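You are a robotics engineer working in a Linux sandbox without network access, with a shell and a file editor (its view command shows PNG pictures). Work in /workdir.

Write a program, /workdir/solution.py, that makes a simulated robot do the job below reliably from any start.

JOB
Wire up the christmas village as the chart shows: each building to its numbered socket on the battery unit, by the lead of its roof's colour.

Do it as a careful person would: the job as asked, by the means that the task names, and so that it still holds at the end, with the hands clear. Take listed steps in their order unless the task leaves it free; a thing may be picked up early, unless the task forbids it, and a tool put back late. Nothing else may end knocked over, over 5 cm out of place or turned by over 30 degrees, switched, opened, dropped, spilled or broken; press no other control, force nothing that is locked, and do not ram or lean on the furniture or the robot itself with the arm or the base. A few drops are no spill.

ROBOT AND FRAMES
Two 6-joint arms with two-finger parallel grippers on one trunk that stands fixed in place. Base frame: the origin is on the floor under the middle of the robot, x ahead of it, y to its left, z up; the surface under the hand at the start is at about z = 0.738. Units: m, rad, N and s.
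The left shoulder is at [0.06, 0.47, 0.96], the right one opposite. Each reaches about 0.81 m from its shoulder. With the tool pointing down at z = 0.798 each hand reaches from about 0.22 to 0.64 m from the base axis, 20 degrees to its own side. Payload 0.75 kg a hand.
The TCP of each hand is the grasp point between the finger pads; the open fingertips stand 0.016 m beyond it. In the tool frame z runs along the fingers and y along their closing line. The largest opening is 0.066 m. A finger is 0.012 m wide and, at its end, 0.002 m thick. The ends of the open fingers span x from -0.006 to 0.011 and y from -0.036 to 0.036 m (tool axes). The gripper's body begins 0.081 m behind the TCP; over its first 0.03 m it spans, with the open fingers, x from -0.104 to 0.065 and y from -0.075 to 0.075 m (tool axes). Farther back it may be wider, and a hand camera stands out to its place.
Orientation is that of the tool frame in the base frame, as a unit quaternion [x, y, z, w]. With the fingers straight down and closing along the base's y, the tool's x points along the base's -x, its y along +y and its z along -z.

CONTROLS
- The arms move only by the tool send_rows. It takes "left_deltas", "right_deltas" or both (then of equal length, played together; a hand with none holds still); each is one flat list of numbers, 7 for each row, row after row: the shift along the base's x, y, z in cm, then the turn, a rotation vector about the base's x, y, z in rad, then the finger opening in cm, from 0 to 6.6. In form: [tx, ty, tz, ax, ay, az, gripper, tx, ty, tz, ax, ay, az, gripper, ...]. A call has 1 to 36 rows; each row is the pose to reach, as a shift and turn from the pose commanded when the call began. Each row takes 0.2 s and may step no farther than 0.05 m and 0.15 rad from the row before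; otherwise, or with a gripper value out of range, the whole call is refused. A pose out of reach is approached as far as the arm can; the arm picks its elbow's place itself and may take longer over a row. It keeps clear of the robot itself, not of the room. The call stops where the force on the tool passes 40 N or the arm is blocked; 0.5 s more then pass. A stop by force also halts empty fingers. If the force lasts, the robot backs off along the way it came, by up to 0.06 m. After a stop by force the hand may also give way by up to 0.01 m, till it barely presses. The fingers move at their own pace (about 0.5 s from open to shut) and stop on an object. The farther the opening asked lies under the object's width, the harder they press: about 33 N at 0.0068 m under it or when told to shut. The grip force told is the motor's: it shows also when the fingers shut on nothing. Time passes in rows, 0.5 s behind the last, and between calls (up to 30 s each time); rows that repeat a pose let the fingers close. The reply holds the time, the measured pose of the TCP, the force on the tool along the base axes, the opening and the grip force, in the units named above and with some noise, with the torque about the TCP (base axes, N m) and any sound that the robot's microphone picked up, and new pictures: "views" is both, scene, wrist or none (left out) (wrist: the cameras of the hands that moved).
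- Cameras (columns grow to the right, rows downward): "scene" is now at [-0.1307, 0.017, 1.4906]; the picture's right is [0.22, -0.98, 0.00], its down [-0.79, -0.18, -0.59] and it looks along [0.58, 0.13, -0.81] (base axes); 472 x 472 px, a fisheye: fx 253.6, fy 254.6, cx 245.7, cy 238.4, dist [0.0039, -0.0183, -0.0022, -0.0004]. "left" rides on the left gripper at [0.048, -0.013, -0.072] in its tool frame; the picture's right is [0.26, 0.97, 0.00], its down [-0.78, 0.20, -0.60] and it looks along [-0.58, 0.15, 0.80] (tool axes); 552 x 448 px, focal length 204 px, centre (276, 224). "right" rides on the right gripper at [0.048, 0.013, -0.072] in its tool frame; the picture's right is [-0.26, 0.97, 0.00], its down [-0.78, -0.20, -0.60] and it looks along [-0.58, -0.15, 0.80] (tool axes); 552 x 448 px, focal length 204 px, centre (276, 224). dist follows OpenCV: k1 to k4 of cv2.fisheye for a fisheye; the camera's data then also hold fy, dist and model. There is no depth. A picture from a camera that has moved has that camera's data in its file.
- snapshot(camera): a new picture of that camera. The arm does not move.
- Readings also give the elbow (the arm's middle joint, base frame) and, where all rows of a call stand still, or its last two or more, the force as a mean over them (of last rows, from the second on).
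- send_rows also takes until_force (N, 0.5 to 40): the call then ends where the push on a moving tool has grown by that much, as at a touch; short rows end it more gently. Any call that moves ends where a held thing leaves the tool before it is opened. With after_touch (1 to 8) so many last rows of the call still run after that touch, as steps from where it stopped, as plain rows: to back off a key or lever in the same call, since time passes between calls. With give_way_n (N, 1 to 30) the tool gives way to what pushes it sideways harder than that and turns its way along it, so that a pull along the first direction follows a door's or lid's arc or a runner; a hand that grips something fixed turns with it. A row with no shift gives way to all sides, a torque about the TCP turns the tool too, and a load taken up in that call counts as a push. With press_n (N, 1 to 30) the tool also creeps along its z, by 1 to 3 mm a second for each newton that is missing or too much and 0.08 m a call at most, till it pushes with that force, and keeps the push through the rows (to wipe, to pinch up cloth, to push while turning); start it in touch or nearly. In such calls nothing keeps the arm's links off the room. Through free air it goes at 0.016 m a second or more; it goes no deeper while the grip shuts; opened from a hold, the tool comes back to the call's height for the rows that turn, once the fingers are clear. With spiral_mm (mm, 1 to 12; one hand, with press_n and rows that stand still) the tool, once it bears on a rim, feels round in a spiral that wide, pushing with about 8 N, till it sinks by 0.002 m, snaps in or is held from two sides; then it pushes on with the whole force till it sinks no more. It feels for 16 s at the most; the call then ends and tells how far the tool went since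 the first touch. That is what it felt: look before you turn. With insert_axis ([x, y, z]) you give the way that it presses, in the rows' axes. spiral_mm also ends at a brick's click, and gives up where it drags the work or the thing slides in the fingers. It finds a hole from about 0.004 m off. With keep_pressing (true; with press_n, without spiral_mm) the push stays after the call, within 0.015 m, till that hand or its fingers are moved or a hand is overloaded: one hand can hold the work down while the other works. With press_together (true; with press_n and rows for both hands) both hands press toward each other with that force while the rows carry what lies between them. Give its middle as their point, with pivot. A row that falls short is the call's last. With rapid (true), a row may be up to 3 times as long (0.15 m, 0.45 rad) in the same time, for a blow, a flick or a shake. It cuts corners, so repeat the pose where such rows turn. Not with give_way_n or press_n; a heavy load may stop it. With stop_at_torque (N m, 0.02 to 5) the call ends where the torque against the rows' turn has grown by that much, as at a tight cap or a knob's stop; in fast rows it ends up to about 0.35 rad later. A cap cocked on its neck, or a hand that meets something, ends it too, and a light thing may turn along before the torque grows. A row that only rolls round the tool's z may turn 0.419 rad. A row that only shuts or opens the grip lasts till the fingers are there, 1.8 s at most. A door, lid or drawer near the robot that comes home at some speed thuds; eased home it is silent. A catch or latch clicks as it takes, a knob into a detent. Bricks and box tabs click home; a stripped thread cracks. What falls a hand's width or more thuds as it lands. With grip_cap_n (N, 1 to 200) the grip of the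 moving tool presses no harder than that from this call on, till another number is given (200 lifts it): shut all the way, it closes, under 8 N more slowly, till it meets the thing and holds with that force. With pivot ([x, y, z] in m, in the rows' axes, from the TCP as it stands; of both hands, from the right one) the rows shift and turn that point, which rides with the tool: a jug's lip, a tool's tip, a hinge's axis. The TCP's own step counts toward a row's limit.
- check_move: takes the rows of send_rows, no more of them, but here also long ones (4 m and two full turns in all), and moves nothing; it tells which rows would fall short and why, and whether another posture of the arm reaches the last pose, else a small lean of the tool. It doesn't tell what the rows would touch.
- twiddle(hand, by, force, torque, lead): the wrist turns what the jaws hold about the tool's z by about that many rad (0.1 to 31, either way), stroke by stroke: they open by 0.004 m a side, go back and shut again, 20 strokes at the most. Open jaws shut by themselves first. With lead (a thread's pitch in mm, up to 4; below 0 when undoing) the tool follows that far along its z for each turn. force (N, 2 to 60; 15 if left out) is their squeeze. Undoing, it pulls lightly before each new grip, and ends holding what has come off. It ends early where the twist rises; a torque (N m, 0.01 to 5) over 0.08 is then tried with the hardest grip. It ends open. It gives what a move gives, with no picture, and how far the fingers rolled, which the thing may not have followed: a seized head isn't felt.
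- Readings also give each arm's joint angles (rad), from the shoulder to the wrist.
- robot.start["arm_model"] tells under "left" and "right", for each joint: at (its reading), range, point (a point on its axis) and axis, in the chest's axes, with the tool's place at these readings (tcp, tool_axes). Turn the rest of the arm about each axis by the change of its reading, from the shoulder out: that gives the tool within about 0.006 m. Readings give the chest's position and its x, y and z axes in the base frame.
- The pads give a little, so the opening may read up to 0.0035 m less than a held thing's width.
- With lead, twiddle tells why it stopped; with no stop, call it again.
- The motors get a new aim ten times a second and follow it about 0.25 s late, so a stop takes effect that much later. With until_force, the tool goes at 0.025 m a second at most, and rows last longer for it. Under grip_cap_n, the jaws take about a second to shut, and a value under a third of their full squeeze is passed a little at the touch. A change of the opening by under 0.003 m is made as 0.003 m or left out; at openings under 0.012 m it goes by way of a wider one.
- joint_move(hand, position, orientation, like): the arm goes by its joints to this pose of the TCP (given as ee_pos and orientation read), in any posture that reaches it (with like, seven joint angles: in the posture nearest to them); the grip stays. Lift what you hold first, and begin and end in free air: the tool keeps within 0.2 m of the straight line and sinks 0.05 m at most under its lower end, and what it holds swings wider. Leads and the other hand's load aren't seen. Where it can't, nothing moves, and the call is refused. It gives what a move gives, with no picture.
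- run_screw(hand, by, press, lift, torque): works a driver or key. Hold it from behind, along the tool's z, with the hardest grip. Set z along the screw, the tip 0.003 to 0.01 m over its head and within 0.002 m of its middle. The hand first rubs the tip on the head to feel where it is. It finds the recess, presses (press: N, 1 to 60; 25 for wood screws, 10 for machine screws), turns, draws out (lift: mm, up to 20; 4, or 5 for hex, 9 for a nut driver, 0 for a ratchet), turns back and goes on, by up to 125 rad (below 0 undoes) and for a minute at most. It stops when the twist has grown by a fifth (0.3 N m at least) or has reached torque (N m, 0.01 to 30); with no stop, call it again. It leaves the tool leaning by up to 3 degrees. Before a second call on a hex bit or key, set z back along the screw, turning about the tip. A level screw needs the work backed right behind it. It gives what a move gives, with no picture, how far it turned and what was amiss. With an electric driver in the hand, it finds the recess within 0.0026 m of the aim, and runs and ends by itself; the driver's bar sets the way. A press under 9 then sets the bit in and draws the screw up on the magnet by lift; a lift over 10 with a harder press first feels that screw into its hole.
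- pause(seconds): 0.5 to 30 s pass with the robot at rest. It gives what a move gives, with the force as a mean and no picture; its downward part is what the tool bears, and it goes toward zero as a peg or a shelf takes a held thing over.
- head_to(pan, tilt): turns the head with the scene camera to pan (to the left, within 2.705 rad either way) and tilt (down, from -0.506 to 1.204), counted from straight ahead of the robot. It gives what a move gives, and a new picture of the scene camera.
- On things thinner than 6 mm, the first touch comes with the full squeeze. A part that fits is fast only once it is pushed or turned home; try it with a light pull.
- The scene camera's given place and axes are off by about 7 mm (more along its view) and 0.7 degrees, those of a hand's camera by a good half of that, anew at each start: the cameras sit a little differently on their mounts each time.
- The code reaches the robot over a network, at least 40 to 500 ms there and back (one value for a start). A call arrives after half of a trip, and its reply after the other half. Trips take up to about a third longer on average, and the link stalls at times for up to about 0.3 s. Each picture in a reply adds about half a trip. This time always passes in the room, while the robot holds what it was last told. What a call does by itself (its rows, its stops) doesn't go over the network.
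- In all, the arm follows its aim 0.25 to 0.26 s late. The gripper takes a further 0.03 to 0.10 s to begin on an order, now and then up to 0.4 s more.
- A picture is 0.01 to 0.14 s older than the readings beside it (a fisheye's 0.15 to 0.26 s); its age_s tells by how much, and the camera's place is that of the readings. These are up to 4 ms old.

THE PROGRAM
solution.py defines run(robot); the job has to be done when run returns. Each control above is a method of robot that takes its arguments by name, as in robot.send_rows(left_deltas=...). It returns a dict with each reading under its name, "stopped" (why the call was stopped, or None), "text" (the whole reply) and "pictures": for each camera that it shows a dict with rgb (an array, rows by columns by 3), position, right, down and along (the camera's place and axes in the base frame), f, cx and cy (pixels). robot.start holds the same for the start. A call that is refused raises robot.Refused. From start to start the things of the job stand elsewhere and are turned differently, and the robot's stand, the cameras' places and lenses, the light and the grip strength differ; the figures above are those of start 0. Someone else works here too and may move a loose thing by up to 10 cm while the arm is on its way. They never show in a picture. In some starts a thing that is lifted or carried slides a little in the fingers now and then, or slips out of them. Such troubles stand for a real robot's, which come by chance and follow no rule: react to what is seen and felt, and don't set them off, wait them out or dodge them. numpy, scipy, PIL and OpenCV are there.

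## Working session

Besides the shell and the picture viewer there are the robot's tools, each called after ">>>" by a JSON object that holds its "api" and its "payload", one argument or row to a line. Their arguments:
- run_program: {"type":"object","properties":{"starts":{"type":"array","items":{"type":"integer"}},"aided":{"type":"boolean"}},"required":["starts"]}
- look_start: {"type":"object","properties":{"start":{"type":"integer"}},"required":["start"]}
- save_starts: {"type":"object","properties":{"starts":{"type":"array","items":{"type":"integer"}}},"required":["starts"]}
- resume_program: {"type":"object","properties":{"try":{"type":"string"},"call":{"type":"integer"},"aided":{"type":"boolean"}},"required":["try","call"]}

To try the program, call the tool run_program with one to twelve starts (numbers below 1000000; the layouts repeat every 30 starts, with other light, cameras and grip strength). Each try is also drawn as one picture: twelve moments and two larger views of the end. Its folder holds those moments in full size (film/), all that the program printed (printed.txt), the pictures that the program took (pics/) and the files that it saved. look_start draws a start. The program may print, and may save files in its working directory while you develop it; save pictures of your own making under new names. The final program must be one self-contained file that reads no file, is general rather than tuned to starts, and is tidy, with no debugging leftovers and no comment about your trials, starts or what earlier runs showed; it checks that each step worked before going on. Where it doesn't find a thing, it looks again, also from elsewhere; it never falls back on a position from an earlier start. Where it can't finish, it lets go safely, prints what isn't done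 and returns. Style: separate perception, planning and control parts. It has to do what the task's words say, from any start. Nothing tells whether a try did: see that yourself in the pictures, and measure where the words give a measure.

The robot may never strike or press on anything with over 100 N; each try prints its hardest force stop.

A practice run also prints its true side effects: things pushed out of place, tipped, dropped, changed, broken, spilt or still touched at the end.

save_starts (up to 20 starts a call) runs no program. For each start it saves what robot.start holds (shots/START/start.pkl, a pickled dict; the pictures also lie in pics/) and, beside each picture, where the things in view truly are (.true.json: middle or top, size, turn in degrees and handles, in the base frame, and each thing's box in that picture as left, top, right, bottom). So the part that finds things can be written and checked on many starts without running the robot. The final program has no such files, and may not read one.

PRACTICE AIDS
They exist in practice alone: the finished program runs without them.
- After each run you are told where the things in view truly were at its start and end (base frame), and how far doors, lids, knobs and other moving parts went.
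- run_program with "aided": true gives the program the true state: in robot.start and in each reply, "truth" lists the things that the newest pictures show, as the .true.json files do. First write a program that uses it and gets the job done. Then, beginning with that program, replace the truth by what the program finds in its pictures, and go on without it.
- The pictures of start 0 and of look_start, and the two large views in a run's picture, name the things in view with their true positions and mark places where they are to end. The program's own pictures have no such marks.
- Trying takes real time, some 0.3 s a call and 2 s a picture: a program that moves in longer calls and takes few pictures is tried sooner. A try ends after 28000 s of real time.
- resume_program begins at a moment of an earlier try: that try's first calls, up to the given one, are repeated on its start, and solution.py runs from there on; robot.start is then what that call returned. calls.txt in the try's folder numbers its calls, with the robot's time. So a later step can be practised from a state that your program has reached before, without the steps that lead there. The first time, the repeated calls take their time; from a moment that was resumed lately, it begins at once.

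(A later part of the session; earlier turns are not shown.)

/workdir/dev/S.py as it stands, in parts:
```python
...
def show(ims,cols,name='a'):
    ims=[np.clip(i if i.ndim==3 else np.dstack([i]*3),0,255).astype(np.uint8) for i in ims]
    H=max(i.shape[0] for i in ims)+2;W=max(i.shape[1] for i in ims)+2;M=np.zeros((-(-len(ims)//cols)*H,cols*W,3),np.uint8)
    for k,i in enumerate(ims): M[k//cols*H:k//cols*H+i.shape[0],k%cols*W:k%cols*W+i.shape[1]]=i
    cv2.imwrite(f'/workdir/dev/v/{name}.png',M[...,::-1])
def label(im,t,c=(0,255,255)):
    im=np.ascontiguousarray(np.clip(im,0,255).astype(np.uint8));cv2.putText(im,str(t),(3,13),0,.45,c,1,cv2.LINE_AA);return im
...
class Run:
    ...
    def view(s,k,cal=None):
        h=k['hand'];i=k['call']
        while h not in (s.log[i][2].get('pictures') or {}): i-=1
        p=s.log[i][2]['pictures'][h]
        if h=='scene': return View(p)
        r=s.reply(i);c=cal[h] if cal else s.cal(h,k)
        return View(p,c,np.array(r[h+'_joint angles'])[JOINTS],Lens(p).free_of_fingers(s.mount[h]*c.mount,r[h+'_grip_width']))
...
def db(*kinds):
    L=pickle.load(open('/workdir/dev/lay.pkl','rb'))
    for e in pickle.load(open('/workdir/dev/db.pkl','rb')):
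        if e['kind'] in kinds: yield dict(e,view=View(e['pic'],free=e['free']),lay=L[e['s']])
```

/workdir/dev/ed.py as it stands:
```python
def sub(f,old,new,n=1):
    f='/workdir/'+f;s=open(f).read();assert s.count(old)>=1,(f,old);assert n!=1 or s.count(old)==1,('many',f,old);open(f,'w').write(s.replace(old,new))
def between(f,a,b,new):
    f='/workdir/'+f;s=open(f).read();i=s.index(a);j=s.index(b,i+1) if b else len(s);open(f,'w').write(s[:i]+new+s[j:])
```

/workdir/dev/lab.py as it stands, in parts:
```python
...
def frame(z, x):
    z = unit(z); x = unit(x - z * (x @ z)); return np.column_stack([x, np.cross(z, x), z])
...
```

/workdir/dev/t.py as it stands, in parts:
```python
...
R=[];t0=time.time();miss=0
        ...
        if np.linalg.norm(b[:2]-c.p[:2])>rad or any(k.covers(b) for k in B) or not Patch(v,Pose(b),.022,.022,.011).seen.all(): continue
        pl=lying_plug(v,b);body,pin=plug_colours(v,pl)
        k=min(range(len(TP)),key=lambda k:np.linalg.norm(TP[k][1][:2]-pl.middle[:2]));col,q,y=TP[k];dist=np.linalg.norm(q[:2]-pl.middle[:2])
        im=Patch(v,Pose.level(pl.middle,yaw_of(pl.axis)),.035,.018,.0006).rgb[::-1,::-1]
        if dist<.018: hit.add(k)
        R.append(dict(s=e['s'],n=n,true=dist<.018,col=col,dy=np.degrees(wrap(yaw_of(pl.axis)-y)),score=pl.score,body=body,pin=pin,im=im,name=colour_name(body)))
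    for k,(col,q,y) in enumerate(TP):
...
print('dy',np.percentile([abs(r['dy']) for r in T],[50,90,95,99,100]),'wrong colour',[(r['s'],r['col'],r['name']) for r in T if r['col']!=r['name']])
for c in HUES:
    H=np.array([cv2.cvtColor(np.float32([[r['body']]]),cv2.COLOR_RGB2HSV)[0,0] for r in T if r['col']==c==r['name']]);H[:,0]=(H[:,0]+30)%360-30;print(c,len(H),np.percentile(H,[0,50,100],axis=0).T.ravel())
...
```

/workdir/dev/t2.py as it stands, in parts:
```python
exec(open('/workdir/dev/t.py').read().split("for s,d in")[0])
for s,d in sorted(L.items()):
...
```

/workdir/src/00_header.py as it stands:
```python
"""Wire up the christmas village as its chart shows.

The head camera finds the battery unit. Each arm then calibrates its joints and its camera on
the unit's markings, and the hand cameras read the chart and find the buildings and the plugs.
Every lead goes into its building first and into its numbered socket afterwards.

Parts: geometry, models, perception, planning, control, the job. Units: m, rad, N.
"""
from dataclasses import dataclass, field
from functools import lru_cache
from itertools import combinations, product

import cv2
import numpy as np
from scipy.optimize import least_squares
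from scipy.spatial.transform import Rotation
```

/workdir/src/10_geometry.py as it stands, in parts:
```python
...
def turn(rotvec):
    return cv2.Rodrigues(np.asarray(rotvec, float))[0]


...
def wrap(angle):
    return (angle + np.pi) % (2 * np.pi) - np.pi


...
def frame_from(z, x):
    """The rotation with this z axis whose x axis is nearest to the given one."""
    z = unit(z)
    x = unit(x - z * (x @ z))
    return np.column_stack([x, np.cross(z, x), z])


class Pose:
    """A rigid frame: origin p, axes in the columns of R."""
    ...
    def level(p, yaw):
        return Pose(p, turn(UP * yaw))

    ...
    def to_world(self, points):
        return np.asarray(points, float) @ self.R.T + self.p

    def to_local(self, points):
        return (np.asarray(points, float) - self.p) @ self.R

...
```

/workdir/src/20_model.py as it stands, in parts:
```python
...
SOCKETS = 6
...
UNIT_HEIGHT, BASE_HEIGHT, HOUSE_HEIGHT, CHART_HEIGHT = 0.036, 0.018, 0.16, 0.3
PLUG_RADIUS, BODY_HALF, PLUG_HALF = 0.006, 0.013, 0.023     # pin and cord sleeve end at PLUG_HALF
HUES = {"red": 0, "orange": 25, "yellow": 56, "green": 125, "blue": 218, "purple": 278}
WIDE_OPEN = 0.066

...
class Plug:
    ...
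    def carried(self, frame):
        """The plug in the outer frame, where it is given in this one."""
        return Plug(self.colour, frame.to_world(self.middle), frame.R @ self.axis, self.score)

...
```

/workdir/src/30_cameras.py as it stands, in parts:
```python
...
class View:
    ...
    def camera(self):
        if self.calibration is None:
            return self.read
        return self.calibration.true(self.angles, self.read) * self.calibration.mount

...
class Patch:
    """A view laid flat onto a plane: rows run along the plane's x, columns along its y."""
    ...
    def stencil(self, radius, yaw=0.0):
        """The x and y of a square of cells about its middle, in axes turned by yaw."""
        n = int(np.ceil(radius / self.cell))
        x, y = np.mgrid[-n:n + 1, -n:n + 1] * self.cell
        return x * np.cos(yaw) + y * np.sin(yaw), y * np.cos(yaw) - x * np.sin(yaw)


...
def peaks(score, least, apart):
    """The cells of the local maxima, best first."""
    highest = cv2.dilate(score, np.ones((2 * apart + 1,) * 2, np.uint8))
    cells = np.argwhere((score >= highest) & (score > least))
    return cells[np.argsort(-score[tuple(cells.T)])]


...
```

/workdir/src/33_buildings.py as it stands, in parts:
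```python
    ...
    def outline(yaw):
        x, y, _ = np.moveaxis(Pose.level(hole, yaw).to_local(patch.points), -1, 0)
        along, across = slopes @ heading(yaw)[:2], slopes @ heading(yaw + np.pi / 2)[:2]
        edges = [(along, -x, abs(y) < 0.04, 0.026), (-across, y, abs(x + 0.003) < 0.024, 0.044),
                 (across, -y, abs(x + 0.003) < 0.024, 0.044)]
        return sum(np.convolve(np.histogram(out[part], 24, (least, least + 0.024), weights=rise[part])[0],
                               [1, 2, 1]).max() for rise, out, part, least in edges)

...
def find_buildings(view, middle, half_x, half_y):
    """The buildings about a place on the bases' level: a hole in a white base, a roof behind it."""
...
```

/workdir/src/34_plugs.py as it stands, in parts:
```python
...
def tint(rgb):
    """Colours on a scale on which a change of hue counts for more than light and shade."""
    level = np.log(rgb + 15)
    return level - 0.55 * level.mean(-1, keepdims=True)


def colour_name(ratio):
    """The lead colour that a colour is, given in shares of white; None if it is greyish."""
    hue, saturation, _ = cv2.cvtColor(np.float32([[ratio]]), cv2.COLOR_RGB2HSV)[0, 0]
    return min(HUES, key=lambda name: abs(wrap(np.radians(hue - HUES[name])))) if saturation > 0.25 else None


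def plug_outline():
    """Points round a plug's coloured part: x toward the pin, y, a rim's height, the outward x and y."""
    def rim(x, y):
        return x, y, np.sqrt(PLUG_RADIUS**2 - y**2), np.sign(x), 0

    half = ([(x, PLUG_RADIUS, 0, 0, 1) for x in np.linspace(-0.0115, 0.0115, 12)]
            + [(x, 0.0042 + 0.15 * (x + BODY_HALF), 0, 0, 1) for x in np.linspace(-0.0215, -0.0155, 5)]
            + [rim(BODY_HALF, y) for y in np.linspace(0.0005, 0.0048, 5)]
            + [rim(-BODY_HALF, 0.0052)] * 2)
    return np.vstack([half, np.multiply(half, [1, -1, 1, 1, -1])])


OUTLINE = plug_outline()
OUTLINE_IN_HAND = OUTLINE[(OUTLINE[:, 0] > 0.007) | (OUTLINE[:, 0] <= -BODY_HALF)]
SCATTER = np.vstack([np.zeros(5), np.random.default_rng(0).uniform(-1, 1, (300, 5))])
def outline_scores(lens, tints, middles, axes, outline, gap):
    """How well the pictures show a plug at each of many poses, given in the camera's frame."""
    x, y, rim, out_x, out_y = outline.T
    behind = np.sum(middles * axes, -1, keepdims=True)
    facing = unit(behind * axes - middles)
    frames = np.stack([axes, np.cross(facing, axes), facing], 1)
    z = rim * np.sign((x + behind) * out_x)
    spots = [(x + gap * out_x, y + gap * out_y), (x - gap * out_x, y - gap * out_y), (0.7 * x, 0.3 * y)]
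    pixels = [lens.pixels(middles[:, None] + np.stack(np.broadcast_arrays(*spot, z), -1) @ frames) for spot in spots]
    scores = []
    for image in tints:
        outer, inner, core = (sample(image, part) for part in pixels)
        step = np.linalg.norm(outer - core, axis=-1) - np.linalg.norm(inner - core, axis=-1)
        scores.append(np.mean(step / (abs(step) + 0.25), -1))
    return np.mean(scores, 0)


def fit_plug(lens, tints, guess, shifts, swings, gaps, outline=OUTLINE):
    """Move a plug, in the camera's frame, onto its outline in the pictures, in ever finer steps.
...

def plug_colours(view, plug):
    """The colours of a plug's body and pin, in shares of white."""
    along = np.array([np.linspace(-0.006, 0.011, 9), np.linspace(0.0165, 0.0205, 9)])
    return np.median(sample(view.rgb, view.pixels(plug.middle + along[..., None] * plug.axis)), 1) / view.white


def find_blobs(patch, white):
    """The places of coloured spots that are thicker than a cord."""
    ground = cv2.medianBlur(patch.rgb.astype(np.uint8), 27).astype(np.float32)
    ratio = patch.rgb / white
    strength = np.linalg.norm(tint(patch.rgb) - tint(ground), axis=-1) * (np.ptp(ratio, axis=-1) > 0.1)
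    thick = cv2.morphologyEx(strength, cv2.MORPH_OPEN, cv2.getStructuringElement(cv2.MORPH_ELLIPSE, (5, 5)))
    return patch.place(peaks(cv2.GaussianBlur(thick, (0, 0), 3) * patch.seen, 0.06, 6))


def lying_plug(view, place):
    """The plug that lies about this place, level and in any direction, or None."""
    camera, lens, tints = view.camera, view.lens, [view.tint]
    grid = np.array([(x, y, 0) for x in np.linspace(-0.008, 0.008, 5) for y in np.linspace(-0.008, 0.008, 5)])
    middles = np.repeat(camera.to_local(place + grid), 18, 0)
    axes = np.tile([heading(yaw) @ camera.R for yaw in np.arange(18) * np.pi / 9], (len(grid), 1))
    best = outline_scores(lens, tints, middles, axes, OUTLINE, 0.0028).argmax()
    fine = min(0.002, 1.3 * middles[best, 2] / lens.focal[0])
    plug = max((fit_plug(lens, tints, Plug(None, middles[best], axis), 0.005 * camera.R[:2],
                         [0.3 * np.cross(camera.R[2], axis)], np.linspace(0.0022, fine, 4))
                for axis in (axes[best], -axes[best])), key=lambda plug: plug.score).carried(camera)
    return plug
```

View /workdir/dev/v/a.png

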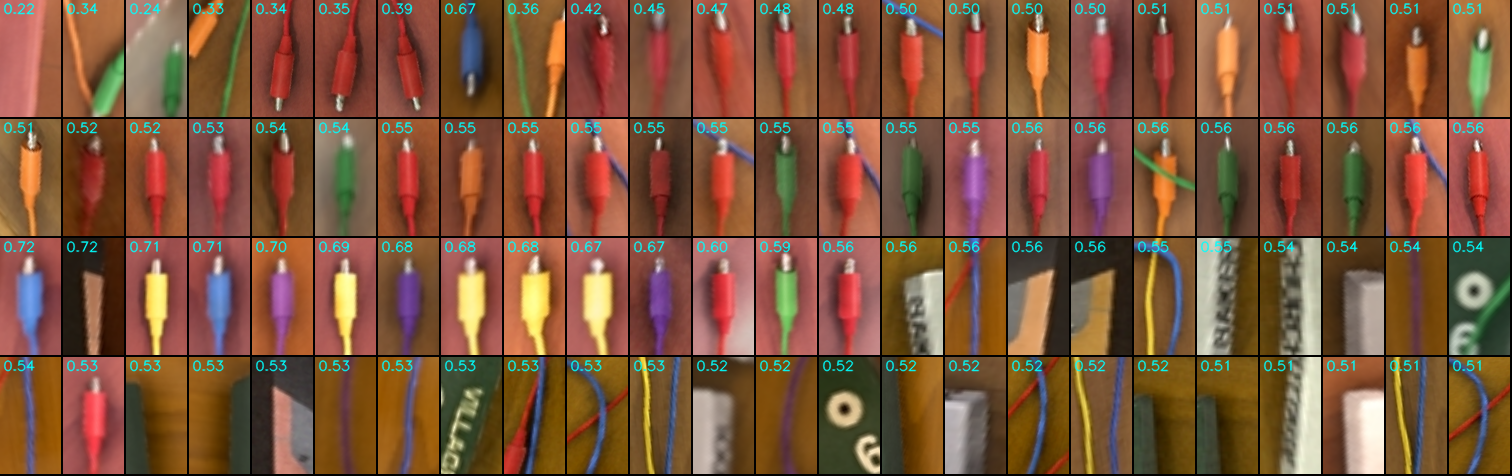

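```bash
cd /workdir && python3 - <<'E'
import sys;sys.path.insert(0,'/workdir/dev')
from ed import *
f='src/34_plugs.py'
sub(f,'''(0.7 * x, 0.3 * y)]''','''(core_x, 0.3 * y)]''')
sub(f,'x, y, rim, out_x, out_y = outline.T','x, y, rim, out_x, out_y, core_x = outline.T')
sub(f,'''        step = np.linalg.norm(outer - core, axis=-1) - np.linalg.norm(inner - core, axis=-1)
        scores.append(np.mean(step / (abs(step) + 0.25), -1))''','''        outside, inside = np.linalg.norm(outer - core, axis=-1), np.linalg.norm(inner - core, axis=-1)
        scores.append(np.mean((outside - inside) / (outside + inside + 0.1), -1))''')
sub(f,'''OUTLINE = plug_outline()
OUTLINE_IN_HAND = OUTLINE[(OUTLINE[:, 0] > 0.007) | (OUTLINE[:, 0] <= -BODY_HALF)]''','''OUTLINE = np.array([[*row, 0.3 * row[0]] for row in plug_outline()])
OUTLINE_IN_HAND = np.array([[*row, row[0] - 0.003 * row[3]] for row in plug_outline() if not -0.012 < row[0] < 0.007])''')
between(f,'    best = outline_scores(lens, tints, middles, axes, OUTLINE, 0.0028)',None,'''    scores = outline_scores(lens, tints, middles, axes, OUTLINE, 0.0028)
    either_way = [scores.argmax(), np.argmax(scores - (axes @ axes[scores.argmax()] > -0.8))]
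    fine = min(0.002, 1.3 * middles[0, 2] / lens.focal[0])
    plugs = [fit_plug(lens, tints, Plug(None, middles[k], axes[k]), 0.005 * camera.R[:2],
                      [0.3 * np.cross(camera.R[2], axes[k])], np.linspace(0.0022, fine, 4)) for k in either_way]
    return max((judged(view, plug.carried(camera)) for plug in plugs), key=lambda plug: plug.score)
''')
between(f,'def plug_colours','def find_blobs','''def judged(view, plug):
    """The plug with its colour, and with a score from 0 to 1 for a plain body, a sleeve and a bare pin."""
    facing = np.cross(plug.axis, np.cross(view.camera.p - plug.middle, plug.axis))
    patch = Patch(view, Pose(plug.middle, frame_from(facing, plug.axis)), 0.024, 0.024, 0.001)
    x, y = patch.stencil(0.0235)
    tints, body = tint(patch.rgb), (abs(x) < 0.0105) & (abs(y) < 0.0035)
    colour = np.median(patch.rgb[body], 0)
    unlike = np.linalg.norm(tints - tint(colour), axis=-1)
    flanks = min(np.median(unlike[(abs(x) < 0.012) & (abs(y - side) < 0.0015)]) for side in (-0.009, 0.009))
    plain = 1 - (np.percentile(unlike[body], 65) + 0.02) / (flanks + 1e-3)
    sleeve = 1 - np.percentile(unlike[(abs(x + 0.0185) < 0.003) & (abs(y) < 0.0015)], 30) / (flanks + 1e-3)
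    ratio = patch.rgb / view.white
    vivid = np.ptp(ratio, axis=-1) / (ratio.max(-1) + 0.1)
    pin = (abs(x - 0.0195) < 0.003) & (abs(y) < 0.0015)
    bare = 1 - np.percentile(vivid[pin], 30) / (np.median(vivid[body]) + 1e-3)
    proud = min(np.linalg.norm(tints[pin] - np.median(tints[np.roll(pin, side, 1)], 0), axis=-1).mean() for side in (-6, 6))
    result = Plug(colour_name(colour / view.white), plug.middle, plug.axis, plug.score + 0.3 * bare)
    result.more = [plug.score, plain, sleeve, bare, proud, np.ptp(colour / view.white)]
    return result


''')
sub('dev/t.py','body,pin=plug_colours(v,pl)','')
sub('dev/t.py','body=body,pin=pin,im=im,name=colour_name(body)','im=im,name=pl.colour,more=pl.more')
sub('dev/t.py','dist<.018','dist<(.018 if e["s"]!=14 else .026)',2)
between('dev/t.py','for c in HUES','T.sort','''print(np.percentile([r['more'] for r in T if abs(r['dy'])<8 and r['col']==r['name']],[0,1,3,10,50],axis=0))
print(np.percentile([r['more'] for r in F],[50,90,97,99,100],axis=0))
''')
E
python3 dev/t.py
```

```text
miss 5 32 yellow
miss 5 32 yellow
miss 14 80 red
57.03608536720276 107 2724 393
true [0.23 0.31 0.61 0.75 0.83] false [0.33 0.38 0.54 0.67 0.88]
dy [  0.78   2.47   3.19 170.62 178.34] wrong colour [(6, 'green', 'orange'), (7, 'green', None), (14, 'green', 'red')]
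[[0.33 0.37 0.51 0.36 0.12 0.25]
 [0.35 0.57 0.58 0.54 0.24 0.27]
 [0.38 0.63 0.62 0.63 0.31 0.3 ]
 [0.44 0.72 0.75 0.77 0.42 0.33]
 [0.56 0.86 0.9  0.9  0.66 0.58]]
[[0.31 0.25 0.61 0.05 0.07 0.33]
 [0.38 0.69 0.88 0.36 0.26 0.53]
 [0.42 0.83 0.94 0.79 0.43 0.63]
 [0.47 0.89 0.96 0.92 0.62 0.68]
 [0.59 0.94 0.99 0.98 1.51 0.82]]
```

View /workdir/dev/v/a.png

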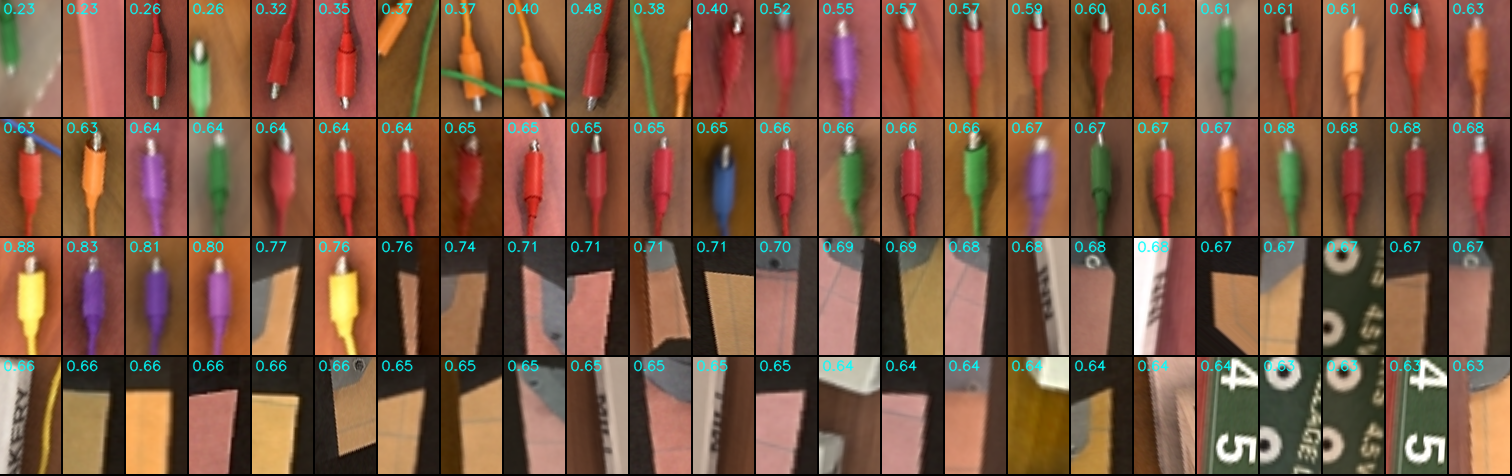

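```bash
cd /workdir && python3 - <<'E'
import sys;sys.path.insert(0,'/workdir/dev')
from ed import *
f='src/34_plugs.py'
between(f,'def lying_plug',None,'''def lying_plug(view, place):
    """The likeliest plug that lies level about this place, in any direction."""
    camera, lens, tints = view.camera, view.lens, [view.tint]
    grid = np.array(list(product(np.linspace(-0.016, 0.016, 9), (-0.003, 0, 0.003), [0])))
    frames = [Pose.level(place, yaw) for yaw in np.radians(np.arange(0, 360, 15))]
    middles = camera.to_local(np.vstack([frame.to_world(grid) for frame in frames]))
    axes = np.repeat([frame.R[:, 0] @ camera.R for frame in frames], len(grid), 0)
    scores = outline_scores(lens, tints, middles, axes, OUTLINE, 0.0025)
    either_way = [scores.argmax(), np.argmax(scores - (axes @ axes[scores.argmax()] > -0.8))]
    fine = min(0.002, 1.3 * middles[0, 2] / lens.focal[0])
    plugs = [fit_plug(lens, tints, Plug(None, middles[k], axes[k]), 0.004 * camera.R[:2],
                      [0.25 * np.cross(camera.R[2], axes[k])], np.linspace(0.0022, fine, 4)) for k in either_way]
    return max((judged(view, plug.carried(camera)) for plug in plugs), key=lambda plug: plug.score)
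''')
sub(f,'''    result = Plug(colour_name(colour / view.white), plug.middle, plug.axis, plug.score + 0.3 * bare)
    result.more = [plug.score, plain, sleeve, bare, proud, np.ptp(colour / view.white)]
''','''    cues = np.array([plug.score / 0.5, plain / 0.75, sleeve / 0.7, bare / 0.7, proud / 0.4, np.ptp(colour / view.white) / 0.33])
    result = Plug(colour_name(colour / view.white), plug.middle, plug.axis, float(np.clip(cues, 0, 1).prod()))
    result.more = cues
''')
sub('dev/t.py','''        if dist<(''','''        if any(r['n']==n and r['k']==k and r['true'] and r['score']>pl.score for r in R) and dist<.018: continue
        if dist<.018: R=[r for r in R if not (r['n']==n and r['k']==k and r['true'])]
        if dist<(''')
sub('dev/t.py',"n=n,","n=n,k=k,")
E
python3 dev/t.py
```

```text
miss 5 32 yellow
miss 14 80 red
64.087317943573 107 2712 387
true [0.   0.11 0.5  0.88 1.  ] false [0.   0.   0.03 0.14 1.  ]
dy [  0.83   2.33   2.98   7.54 179.8 ] wrong colour [(14, 'green', 'red')]
[[0.64 0.47 0.72 0.18 0.31 0.75]
 [0.68 0.77 0.82 0.47 0.55 0.82]
 [0.73 0.84 0.9  0.85 0.7  0.9 ]
 [0.88 0.95 1.07 1.08 1.   0.99]
 [1.13 1.14 1.29 1.29 1.65 1.74]]
[[0.58 0.22 0.81 0.06 0.26 0.95]
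 [0.74 0.83 1.23 0.45 0.89 1.58]
 [0.83 1.04 1.32 0.96 1.34 1.89]
 [0.92 1.14 1.35 1.24 1.8  2.15]
 [1.17 1.25 1.4  1.39 3.64 2.55]]
```

View /workdir/dev/v/a.png

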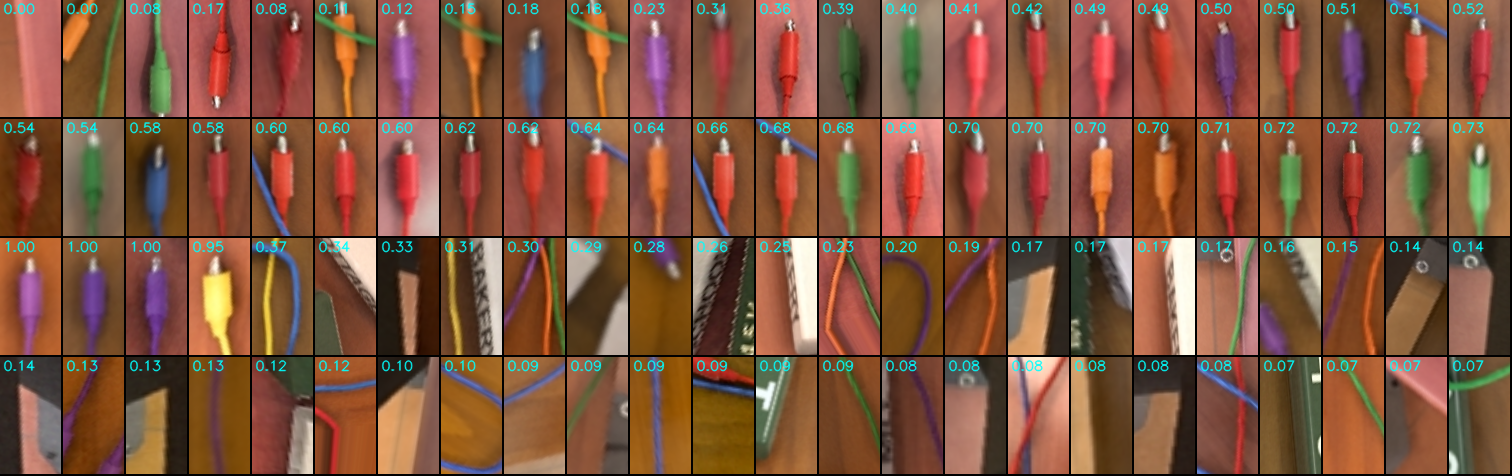

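```bash
cd /workdir && python3 - <<'E'
import sys;sys.path.insert(0,'/workdir/dev')
from ed import *
f='src/34_plugs.py'
between(f,'def judged','def find_blobs','''def judged(view, plug):
    """The plug with its colour, and a score from 0 to 1 for a plain, vivid body, a sleeve and a bare pin."""
    facing = np.cross(plug.axis, np.cross(view.camera.p - plug.middle, plug.axis))
    patch = Patch(view, Pose(plug.middle, frame_from(facing, plug.axis)), 0.03, 0.03, 0.001)
    x, y = patch.stencil(0.0295)
    body, pin = (abs(x) < 0.0105) & (abs(y) < 0.0035), (abs(x - 0.0195) < 0.003) & (abs(y) < 0.0015)
    tints, ratio, colour = tint(patch.rgb), patch.rgb / view.white, np.median(patch.rgb[body], 0)
    unlike, vivid = np.linalg.norm(tints - tint(colour), axis=-1), np.ptp(ratio, axis=-1) / (ratio.max(-1) + 0.1)
    flanks = min(np.median(unlike[(abs(x) < 0.012) & (abs(y - side) < 0.0025)]) for side in (-0.01, 0.01)) + 1e-3
    plain = 1 - (np.percentile(unlike[body], 60) + 0.02) / flanks
    sleeve = 1 - np.percentile(unlike[(abs(x + 0.0185) < 0.003) & (abs(y) < 0.0015)], 30) / flanks
    alone = np.percentile(unlike[abs(y) > 0.008], 30) / flanks
    bare = 1 - np.percentile(vivid[pin], 30) / (np.median(vivid[body]) + 1e-3)
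    proud = min(np.linalg.norm(tints[pin] - np.median(tints[np.roll(pin, side, 1)], 0), axis=-1).mean()
                for side in (-6, 6))
    cues = np.array([plug.score, plain, sleeve, alone, bare, proud, np.ptp(colour / view.white)])
    score = np.clip(cues / [0.5, 0.75, 0.7, 0.65, 0.65, 0.4, 0.3], 0, 1).prod()
    return Plug(colour_name(colour / view.white), plug.middle, plug.axis, float(score))


''')
between(f,'    either_way =',None,'''    gaps, found = np.linspace(0.0022, min(0.002, 1.3 * middles[0, 2] / lens.focal[0]), 4), []
    while not found or (len(found) < 5 and found[-1].score < 0.7 and scores.max() > 0.22):
        guess = Plug(None, middles[scores.argmax()], axes[scores.argmax()])
        scores[(axes @ guess.axis > 0.5) & (np.linalg.norm(middles - guess.middle, axis=1) < 0.007)] = -1
        plug = fit_plug(lens, tints, guess, 0.004 * camera.R[:2], [0.25 * np.cross(camera.R[2], guess.axis)], gaps)
        found.append(judged(view, plug.carried(camera)))
    return max(found, key=lambda plug: plug.score)
''')
sub('dev/t.py',',more=pl.more','')
between('dev/t.py',"print(np.percentile([r['more']",'T.sort','')
E
python3 dev/t.py; cp dev/t.py dev/plugtest.py; cp dev/v/a.png dev/v/b.png
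cat > dev/t.py <<'E'
import sys;sys.path.insert(0,'/workdir/dev')
from S import *
ims=[]
for e in db('chart'):
    H=np.array([p for p,_ in e['lay']['holes'].values()]);c=np.r_[H[:,0].mean()+.24,e['unit'][0][1],e['table']+.15]
    p=Patch(e['view'],Pose(c,turn([0,-np.radians(55),0])),.2,.36,.002);ims.append(label(p.rgb[::-1,::-1],f"{e['s']}{e['hand']}"))
print(len(ims));show(ims[::2][:16],4)
E
python3 dev/t.py
```

```text
miss 5 32 yellow
miss 14 80 red
110.42159605026245 107 2711 387
true [0.   0.15 0.57 0.92 1.  ] false [0.   0.01 0.08 0.27 1.  ]
dy [  0.83   2.28   2.79   8.18 179.8 ] wrong colour [(14, 'green', 'red')]
36
```

View /workdir/dev/v/b.png

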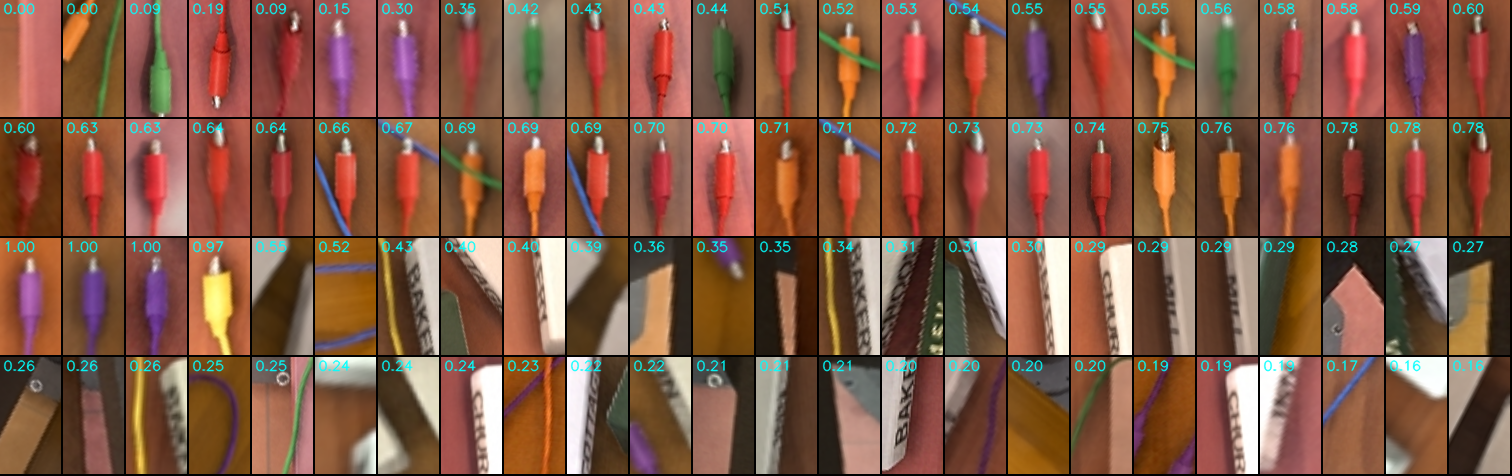

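View /workdir/dev/v/a.png

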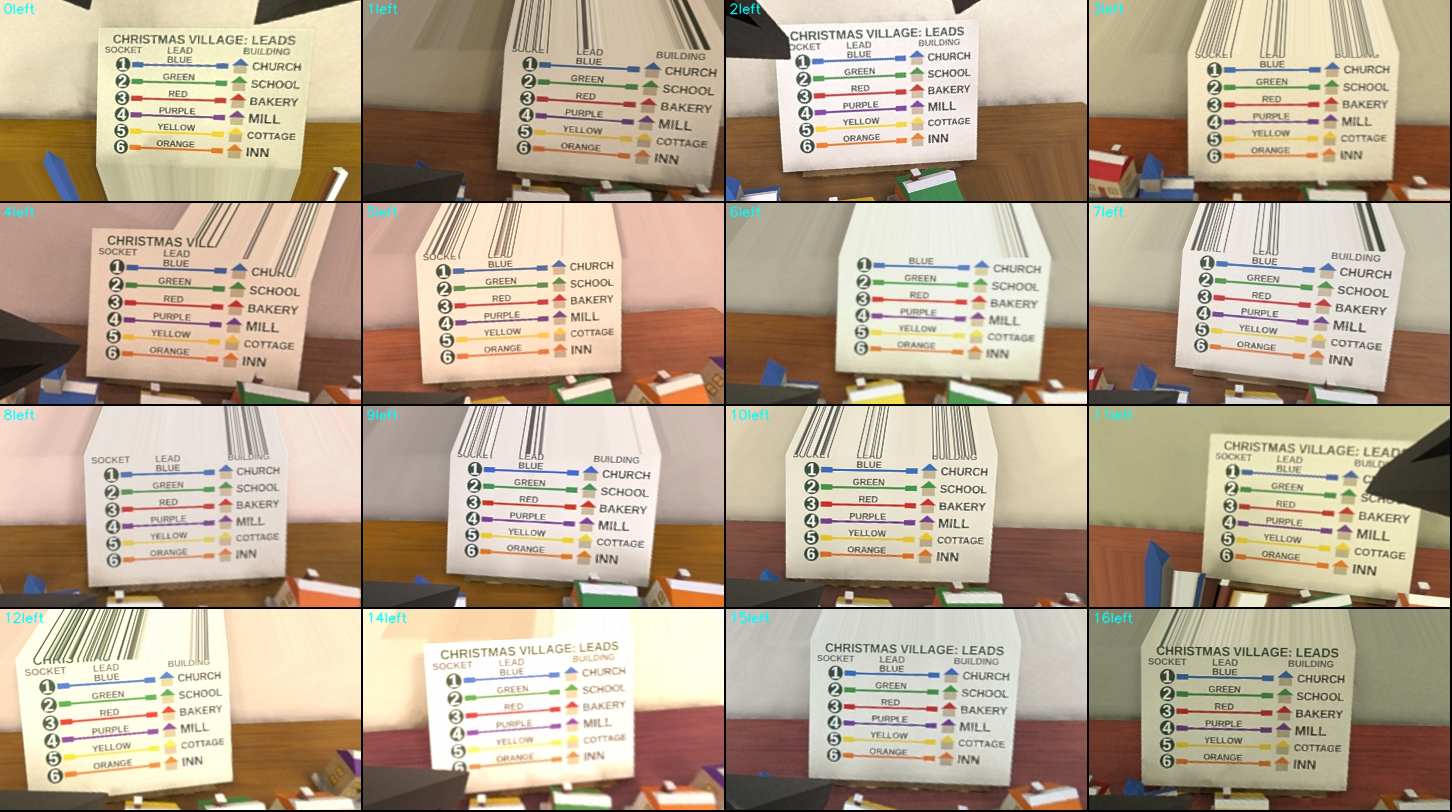

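```bash
cd /workdir && python3 - <<'E'
import sys;sys.path.insert(0,'/workdir/dev')
from ed import *
f='src/34_plugs.py'
sub(f,'''    alone = np.percentile(unlike[abs(y) > 0.008], 30) / flanks
''','''    rare = np.percentile(np.std(tint(Patch(view, Pose(plug.middle), 0.12, 0.12, 0.008).rgb) - tint(colour), -1), 12)
''')
sub(f,'sleeve, alone, bare','sleeve, rare, bare')
sub(f,'0.7, 0.65, 0.65','0.7, 0.08, 0.65')
sub(f,'''    while not found or (len(found) < 5 and found[-1].score < 0.7 and scores.max() > 0.22):''','''    least = max(0.15, 0.6 * scores.max())
    while not found or (len(found) < 5 and found[-1].score < 0.7 and scores.max() > least):''')
E
cat >> src/33_buildings.py <<'E'


def read_chart(view, middle):
    """The colours of the chart's rows from socket 1 on, or None; each row draws its lead as a long bar."""
    patch = Patch(view, Pose(middle, turn([0, -CHART_SLOPE, 0])), 0.24, 0.4, 0.002)
    paper = cv2.morphologyEx(patch.rgb, cv2.MORPH_CLOSE, np.ones((13, 1), np.uint8)) + 1
    ratio, pale = patch.rgb / paper, paper / view.white
    vivid = np.ptp(cv2.blur(ratio, (5, 1)), axis=-1) * patch.seen * (pale.min(-1) > 0.7 * pale.max(-1))
    strokes = cv2.morphologyEx((vivid > 0.13).astype(np.uint8), cv2.MORPH_OPEN, np.ones((1, 7), np.uint8))
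    _, labels, boxes, centres = cv2.connectedComponentsWithStats(strokes)
    bars = sorted((k for k, (_, _, width, _, area) in enumerate(boxes) if 55 < width < 150 and area < 12 * width),
                  key=lambda k: -centres[k, 1])
    for row in combinations(bars, SOCKETS):
        colours = [colour_name(np.median(ratio[labels == k], 0) ** 2) for k in row]
        steps = -np.diff(centres[list(row), 1])
        if set(colours) == set(HUES) and steps.min() > 0.6 * steps.max():
            return colours
    return None
E
python3 - <<'E'
import sys;sys.path.insert(0,'/workdir/dev')
from ed import *
sub('src/20_model.py','PLUG_RADIUS, BODY','CHART_SLOPE = np.radians(55)\nPLUG_RADIUS, BODY')
E
cat > dev/t.py <<'E'
import sys;sys.path.insert(0,'/workdir/dev')
from S import *
for e in db('chart'):
    H=np.array([p for p,_ in e['lay']['holes'].values()]);c=np.r_[H[:,0].mean()+.24,e['unit'][0][1],e['table']+.15];e['view'].white=e['white']
    r=read_chart(e['view'],c);print(e['s'],r and ''.join(x[0] for x in r),end=' | ')
E
python3 dev/t.py; python3 dev/plugtest.py
```

```text
0 bgrpyo | 0 None | 1 None | 1 None | 2 bgrpyo | 2 bgrpyo | 3 None | 3 None | 4 None | 4 None | 5 bgrpyo | 5 None | 6 None | 6 bgrpyo | 7 bgrpyo | 7 bgrpyo | 8 bgrpyo | 8 bgrpyo | 9 bgrpyo | 9 bgrpyo | 10 bgrpyo | 10 None | 11 None | 11 bgrpyo | 12 bgrpyo | 12 None | 14 bgrpyo | 14 None | 15 None | 15 bgrpyo | 16 None | 16 bgrpyo | 23 None | 23 None | 26 None | 26 None | miss 5 32 yellow
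miss 14 80 red
127.196457862854 107 2711 387
true [0.   0.15 0.51 0.9  1.  ] false [0.   0.   0.04 0.1  1.  ]
dy [  0.83   2.28   2.79   8.18 179.8 ] wrong colour [(14, 'green', 'red')]
```

View /workdir/dev/v/a.png

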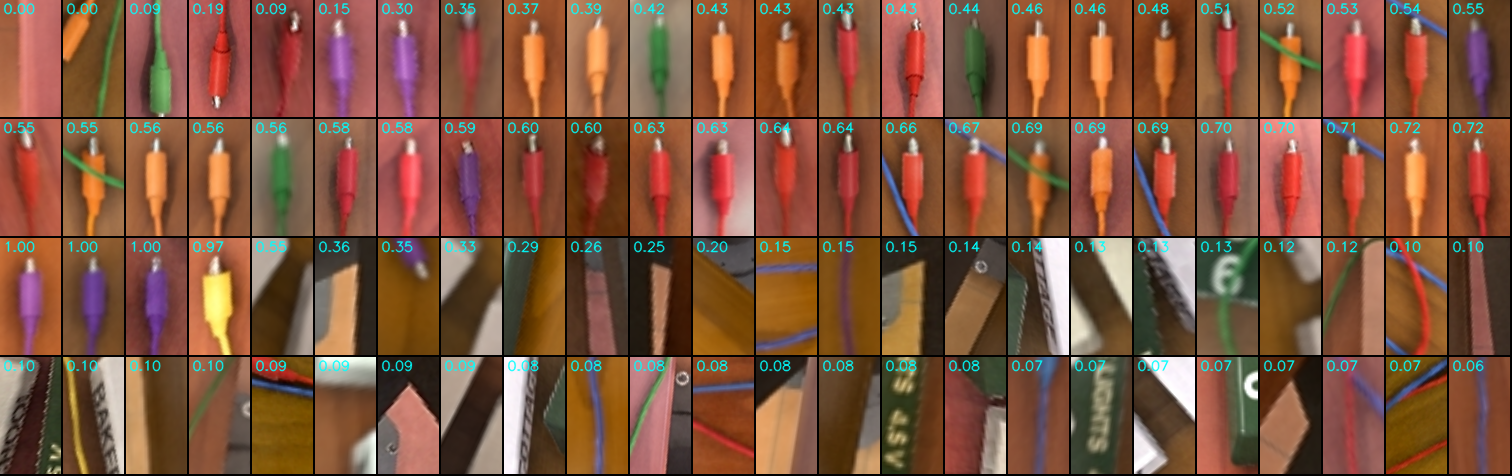

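```bash
cd /workdir && python3 - <<'E'
import sys;sys.path.insert(0,'/workdir/dev')
from ed import *
f='src/34_plugs.py'
sub(f,'''    rare = np.percentile(np.std(tint(Patch(view, Pose(plug.middle), 0.12, 0.12, 0.008).rgb) - tint(colour), -1), 12)
''','''    surroundings = tint(Patch(view, Pose(plug.middle), 0.12, 0.12, 0.008).rgb)
    rare = np.percentile(np.linalg.norm(surroundings - tint(colour), axis=-1), 10)
    name = colour_name(colour / view.white)
    strong = np.ptp(colour / view.white) / np.ptp(COLOURS[name]) if name else 0
''')
sub(f,'proud, np.ptp(colour / view.white)]','proud, strong]')
sub(f,'0.7, 0.08, 0.65, 0.4, 0.3]','0.7, 0.22, 0.65, 0.4, 0.75]')
sub(f,'Plug(colour_name(colour / view.white), plug','Plug(name, plug')
between(f,'def colour_name','def plug_outline','''def hue(rgb):
    red, green, blue = np.moveaxis(np.asarray(rgb), -1, 0)
    return np.arctan2(np.sqrt(3) * (green - blue), 2 * red - green - blue)


def colour_name(ratio):
    """The lead colour that a colour is, given in shares of white; None if it is greyish."""
    name = min(COLOURS, key=lambda name: abs(wrap(hue(ratio) - hue(COLOURS[name]))))
    return name if np.ptp(ratio) > 0.25 * np.max(ratio) else None


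''')
between('src/20_model.py','HUES =','WIDE_OPEN','''COLOURS = {"red": (0.95, 0.29, 0.28), "orange": (1.1, 0.65, 0.35), "yellow": (1.15, 1.08, 0.48),
           "green": (0.4, 0.74, 0.42), "blue": (0.38, 0.57, 0.94), "purple": (0.62, 0.4, 0.78)}   # shares of white
''')
E
cat > dev/t.py <<'E'
import sys;sys.path.insert(0,'/workdir/dev')
from S import *
ims=[]
for e in db('chart'):
    H=np.array([p for p,_ in e['lay']['holes'].values()]);c=np.r_[H[:,0].mean()+.24,e['unit'][0][1],e['table']+.15];view=e['view'];view.white=e['white']
    if read_chart(view,c): continue
    patch = Patch(view, Pose(c, turn([0, -CHART_SLOPE, 0])), 0.18, 0.25, 0.002)
    paper = cv2.morphologyEx(patch.rgb, cv2.MORPH_CLOSE, np.ones((13, 1), np.uint8)) + 1
    ratio, pale = patch.rgb / paper, paper / view.white
    vivid = np.ptp(cv2.blur(ratio, (5, 1)), axis=-1) * patch.seen
    ims+=[(ratio*255)[::-1,::-1],(np.dstack([vivid>.13,vivid*2,pale.min(-1) < 0.7 * pale.max(-1)])*255)[::-1,::-1]]
show(ims[:24],6)
E
python3 dev/t.py
```

```text
Traceback (most recent call last):
  File "/workdir/dev/t.py", line 6, in <module>
    if read_chart(view,c): continue
       ~~~~~~~~~~^^^^^^^^
  File "/workdir/src/33_buildings.py", line 83, in read_chart
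    if set(colours) == set(HUES) and steps.min() > 0.6 * steps.max():
                           ^^^^
NameError: name 'HUES' is not defined
```

View /workdir/dev/v/a.png

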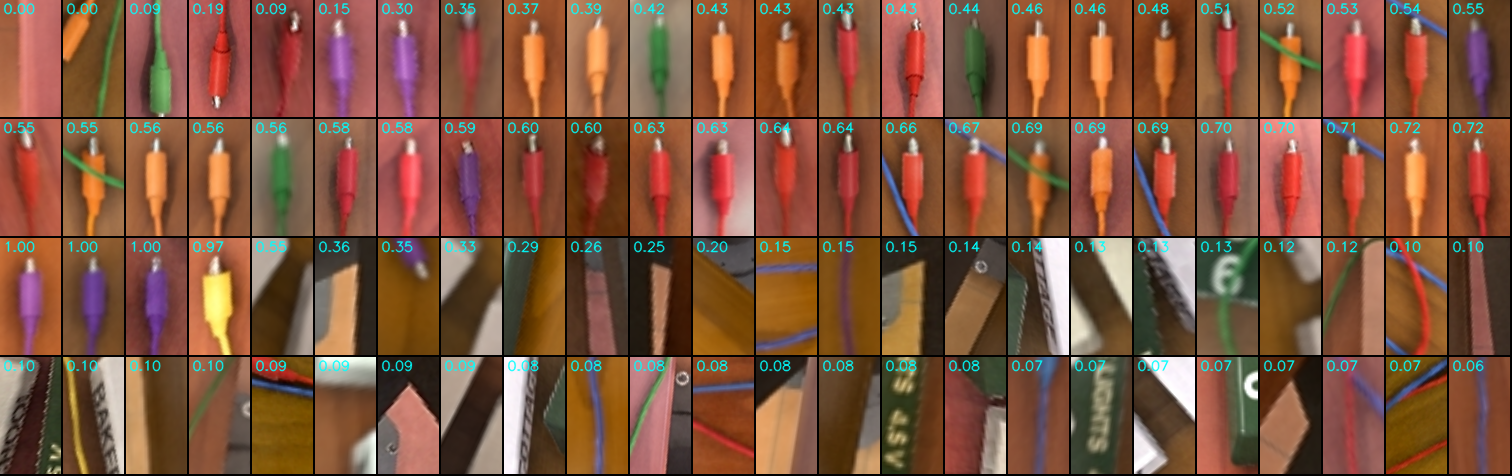

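```bash
cd /workdir && sed -i 's/set(HUES)/set(COLOURS)/' src/33_buildings.py && echo "if os.path.exists('/workdir/dev/v/a.png'): os.remove('/workdir/dev/v/a.png')" >> dev/S.py && python3 dev/t.py
```

```text
(no output)
```

View /workdir/dev/v/a.png

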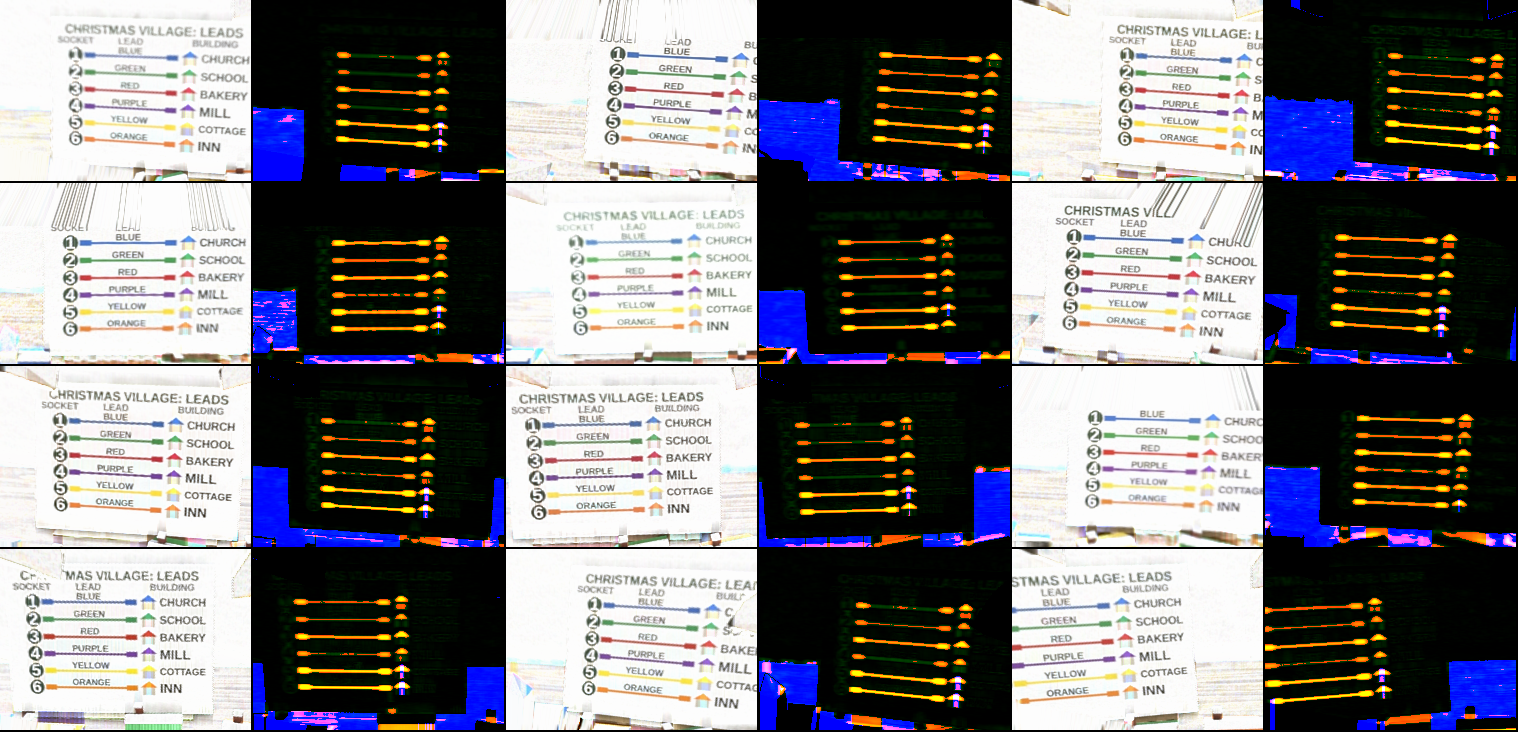

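```bash
cd /workdir && python3 - <<'E'
import sys;sys.path.insert(0,'/workdir/dev')
from ed import *
between('src/33_buildings.py','def read_chart',None,'''def read_chart(view, middle):
    """The colours of the chart's rows from socket 1 down, read off the drawn plugs and roofs, or None."""
    patch = Patch(view, Pose(middle, turn([0, -CHART_SLOPE, 0])), 0.24, 0.4, 0.002)
    paper = cv2.morphologyEx(patch.rgb, cv2.MORPH_CLOSE, np.ones((17, 17), np.uint8)) + 1
    ratio, pale = cv2.blur(patch.rgb / paper, (9, 3)), paper / view.white
    spots = peaks(np.ptp(ratio, axis=-1) * patch.seen * (pale.min(-1) > 0.75 * pale.max(-1)), 0.12, 7)[:60]
    readings = Counter()
    for top, bottom in product(spots, spots):
        height, slant = top - bottom
        gaps = np.linalg.norm((np.linspace(top, bottom, SOCKETS)[:, None] - spots) * [1, 0.5], axis=-1)
        if 55 < height < 130 and abs(slant) < 0.35 * height and gaps.min(1).max() < 3.5:
            readings[tuple(colour_name(ratio[tuple(spot)] ** 3) for spot in spots[gaps.argmin(1)])] += 1
    return next((list(colours) for colours, count in readings.most_common()
                 if count > 1 and set(colours) == set(COLOURS)), None)
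''')
sub('src/00_header.py','from dataclasses','from collections import Counter\nfrom dataclasses')
E
cat > dev/t.py <<'E'
import sys;sys.path.insert(0,'/workdir/dev')
from S import *
for e in db('chart'):
    H=np.array([p for p,_ in e['lay']['holes'].values()]);c=np.r_[H[:,0].mean()+.24,e['unit'][0][1],e['table']+.15];e['view'].white=e['white']
    r=read_chart(e['view'],c);print(e['s'],r and ''.join(x[0] for x in r),end=' | ')
print()
X={}
for e in db('houses'):
    for b in find_buildings(e['view'],np.r_[e['unit'][0][0]+.12,0,e['table']+.018],.14,.55):
        c,(p,y)=min(e['lay']['holes'].items(),key=lambda kv:np.linalg.norm(kv[1][0]-b.frame.p))
        if np.linalg.norm(p-b.frame.p)<.04: X.setdefault(c,[]).append((np.degrees(wrap(hue(b.roof)-hue(COLOURS[c]))),colour_name(b.roof),e['s']))
for c,x in X.items(): print(c,len(x),np.percentile([a for a,_,_ in x],[0,5,50,95,100]),[(s,n) for _,n,s in x if n!=c])
L=pickle.load(open('/workdir/dev/lay.pkl','rb'))
for c in COLOURS:
    A=np.array([d['holes'][c][0]-d['unit'][0] for d in L.values() if c in d['holes']]);B=np.array([p-d['unit'][0] for d in L.values() for p,_ in d['plugs'][c]]);print(c,'hole',A.min(0)[:2],A.max(0)[:2],'plug',B.min(0)[:2],B.max(0)[:2])
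E
python3 dev/t.py
```

```text
0 None | 0 None | 1 None | 1 None | 2 bgrpyo | 2 None | 3 None | 3 bgrpyo | 4 None | 4 None | 5 None | 5 None | 6 bgrpyo | 6 None | 7 bgrpyo | 7 bgrpyo | 8 bgrpyo | 8 None | 9 bgrpyo | 9 bgrpyo | 10 None | 10 None | 11 None | 11 bgrpyo | 12 bgrpyo | 12 None | 14 bgrpyo | 14 None | 15 None | 15 None | 16 bgrpyo | 16 None | 23 None | 23 bgrpyo | 26 bgrpyo | 26 None | 
yellow 62 [-7.4  -7.06 -3.54  5.35  9.56] []
green 62 [-7.32 -3.72  1.43  9.17 10.75] []
blue 54 [-4.68 -4.43  0.05  4.19  5.5 ] []
orange 61 [-7.22 -4.84  1.85  6.71  8.06] []
red 38 [-7.68 -7.03 -1.03  4.12  4.15] []
purple 38 [-1.89 -1.12 15.76 51.81 59.52] [(10, 'red'), (12, 'red'), (12, 'red'), (12, 'red')]
red hole [0.08 0.29] [0.18 0.38] plug [-0.18  0.07] [-0.08  0.22]
orange hole [ 0.09 -0.26] [ 0.16 -0.18] plug [-0.18 -0.25] [ 0.02 -0.05]
yellow hole [0.09 0.04] [0.16 0.11] plug [-0.    0.17] [0.12 0.25]
green hole [ 0.1 -0.1] [ 0.16 -0.01] plug [-0.19 -0.23] [-0.09 -0.01]
blue hole [0.09 0.17] [0.16 0.26] plug [-0.16  0.08] [0.01 0.25]
purple hole [ 0.08 -0.38] [ 0.19 -0.32] plug [-0.04 -0.26] [ 0.1  -0.17]
```

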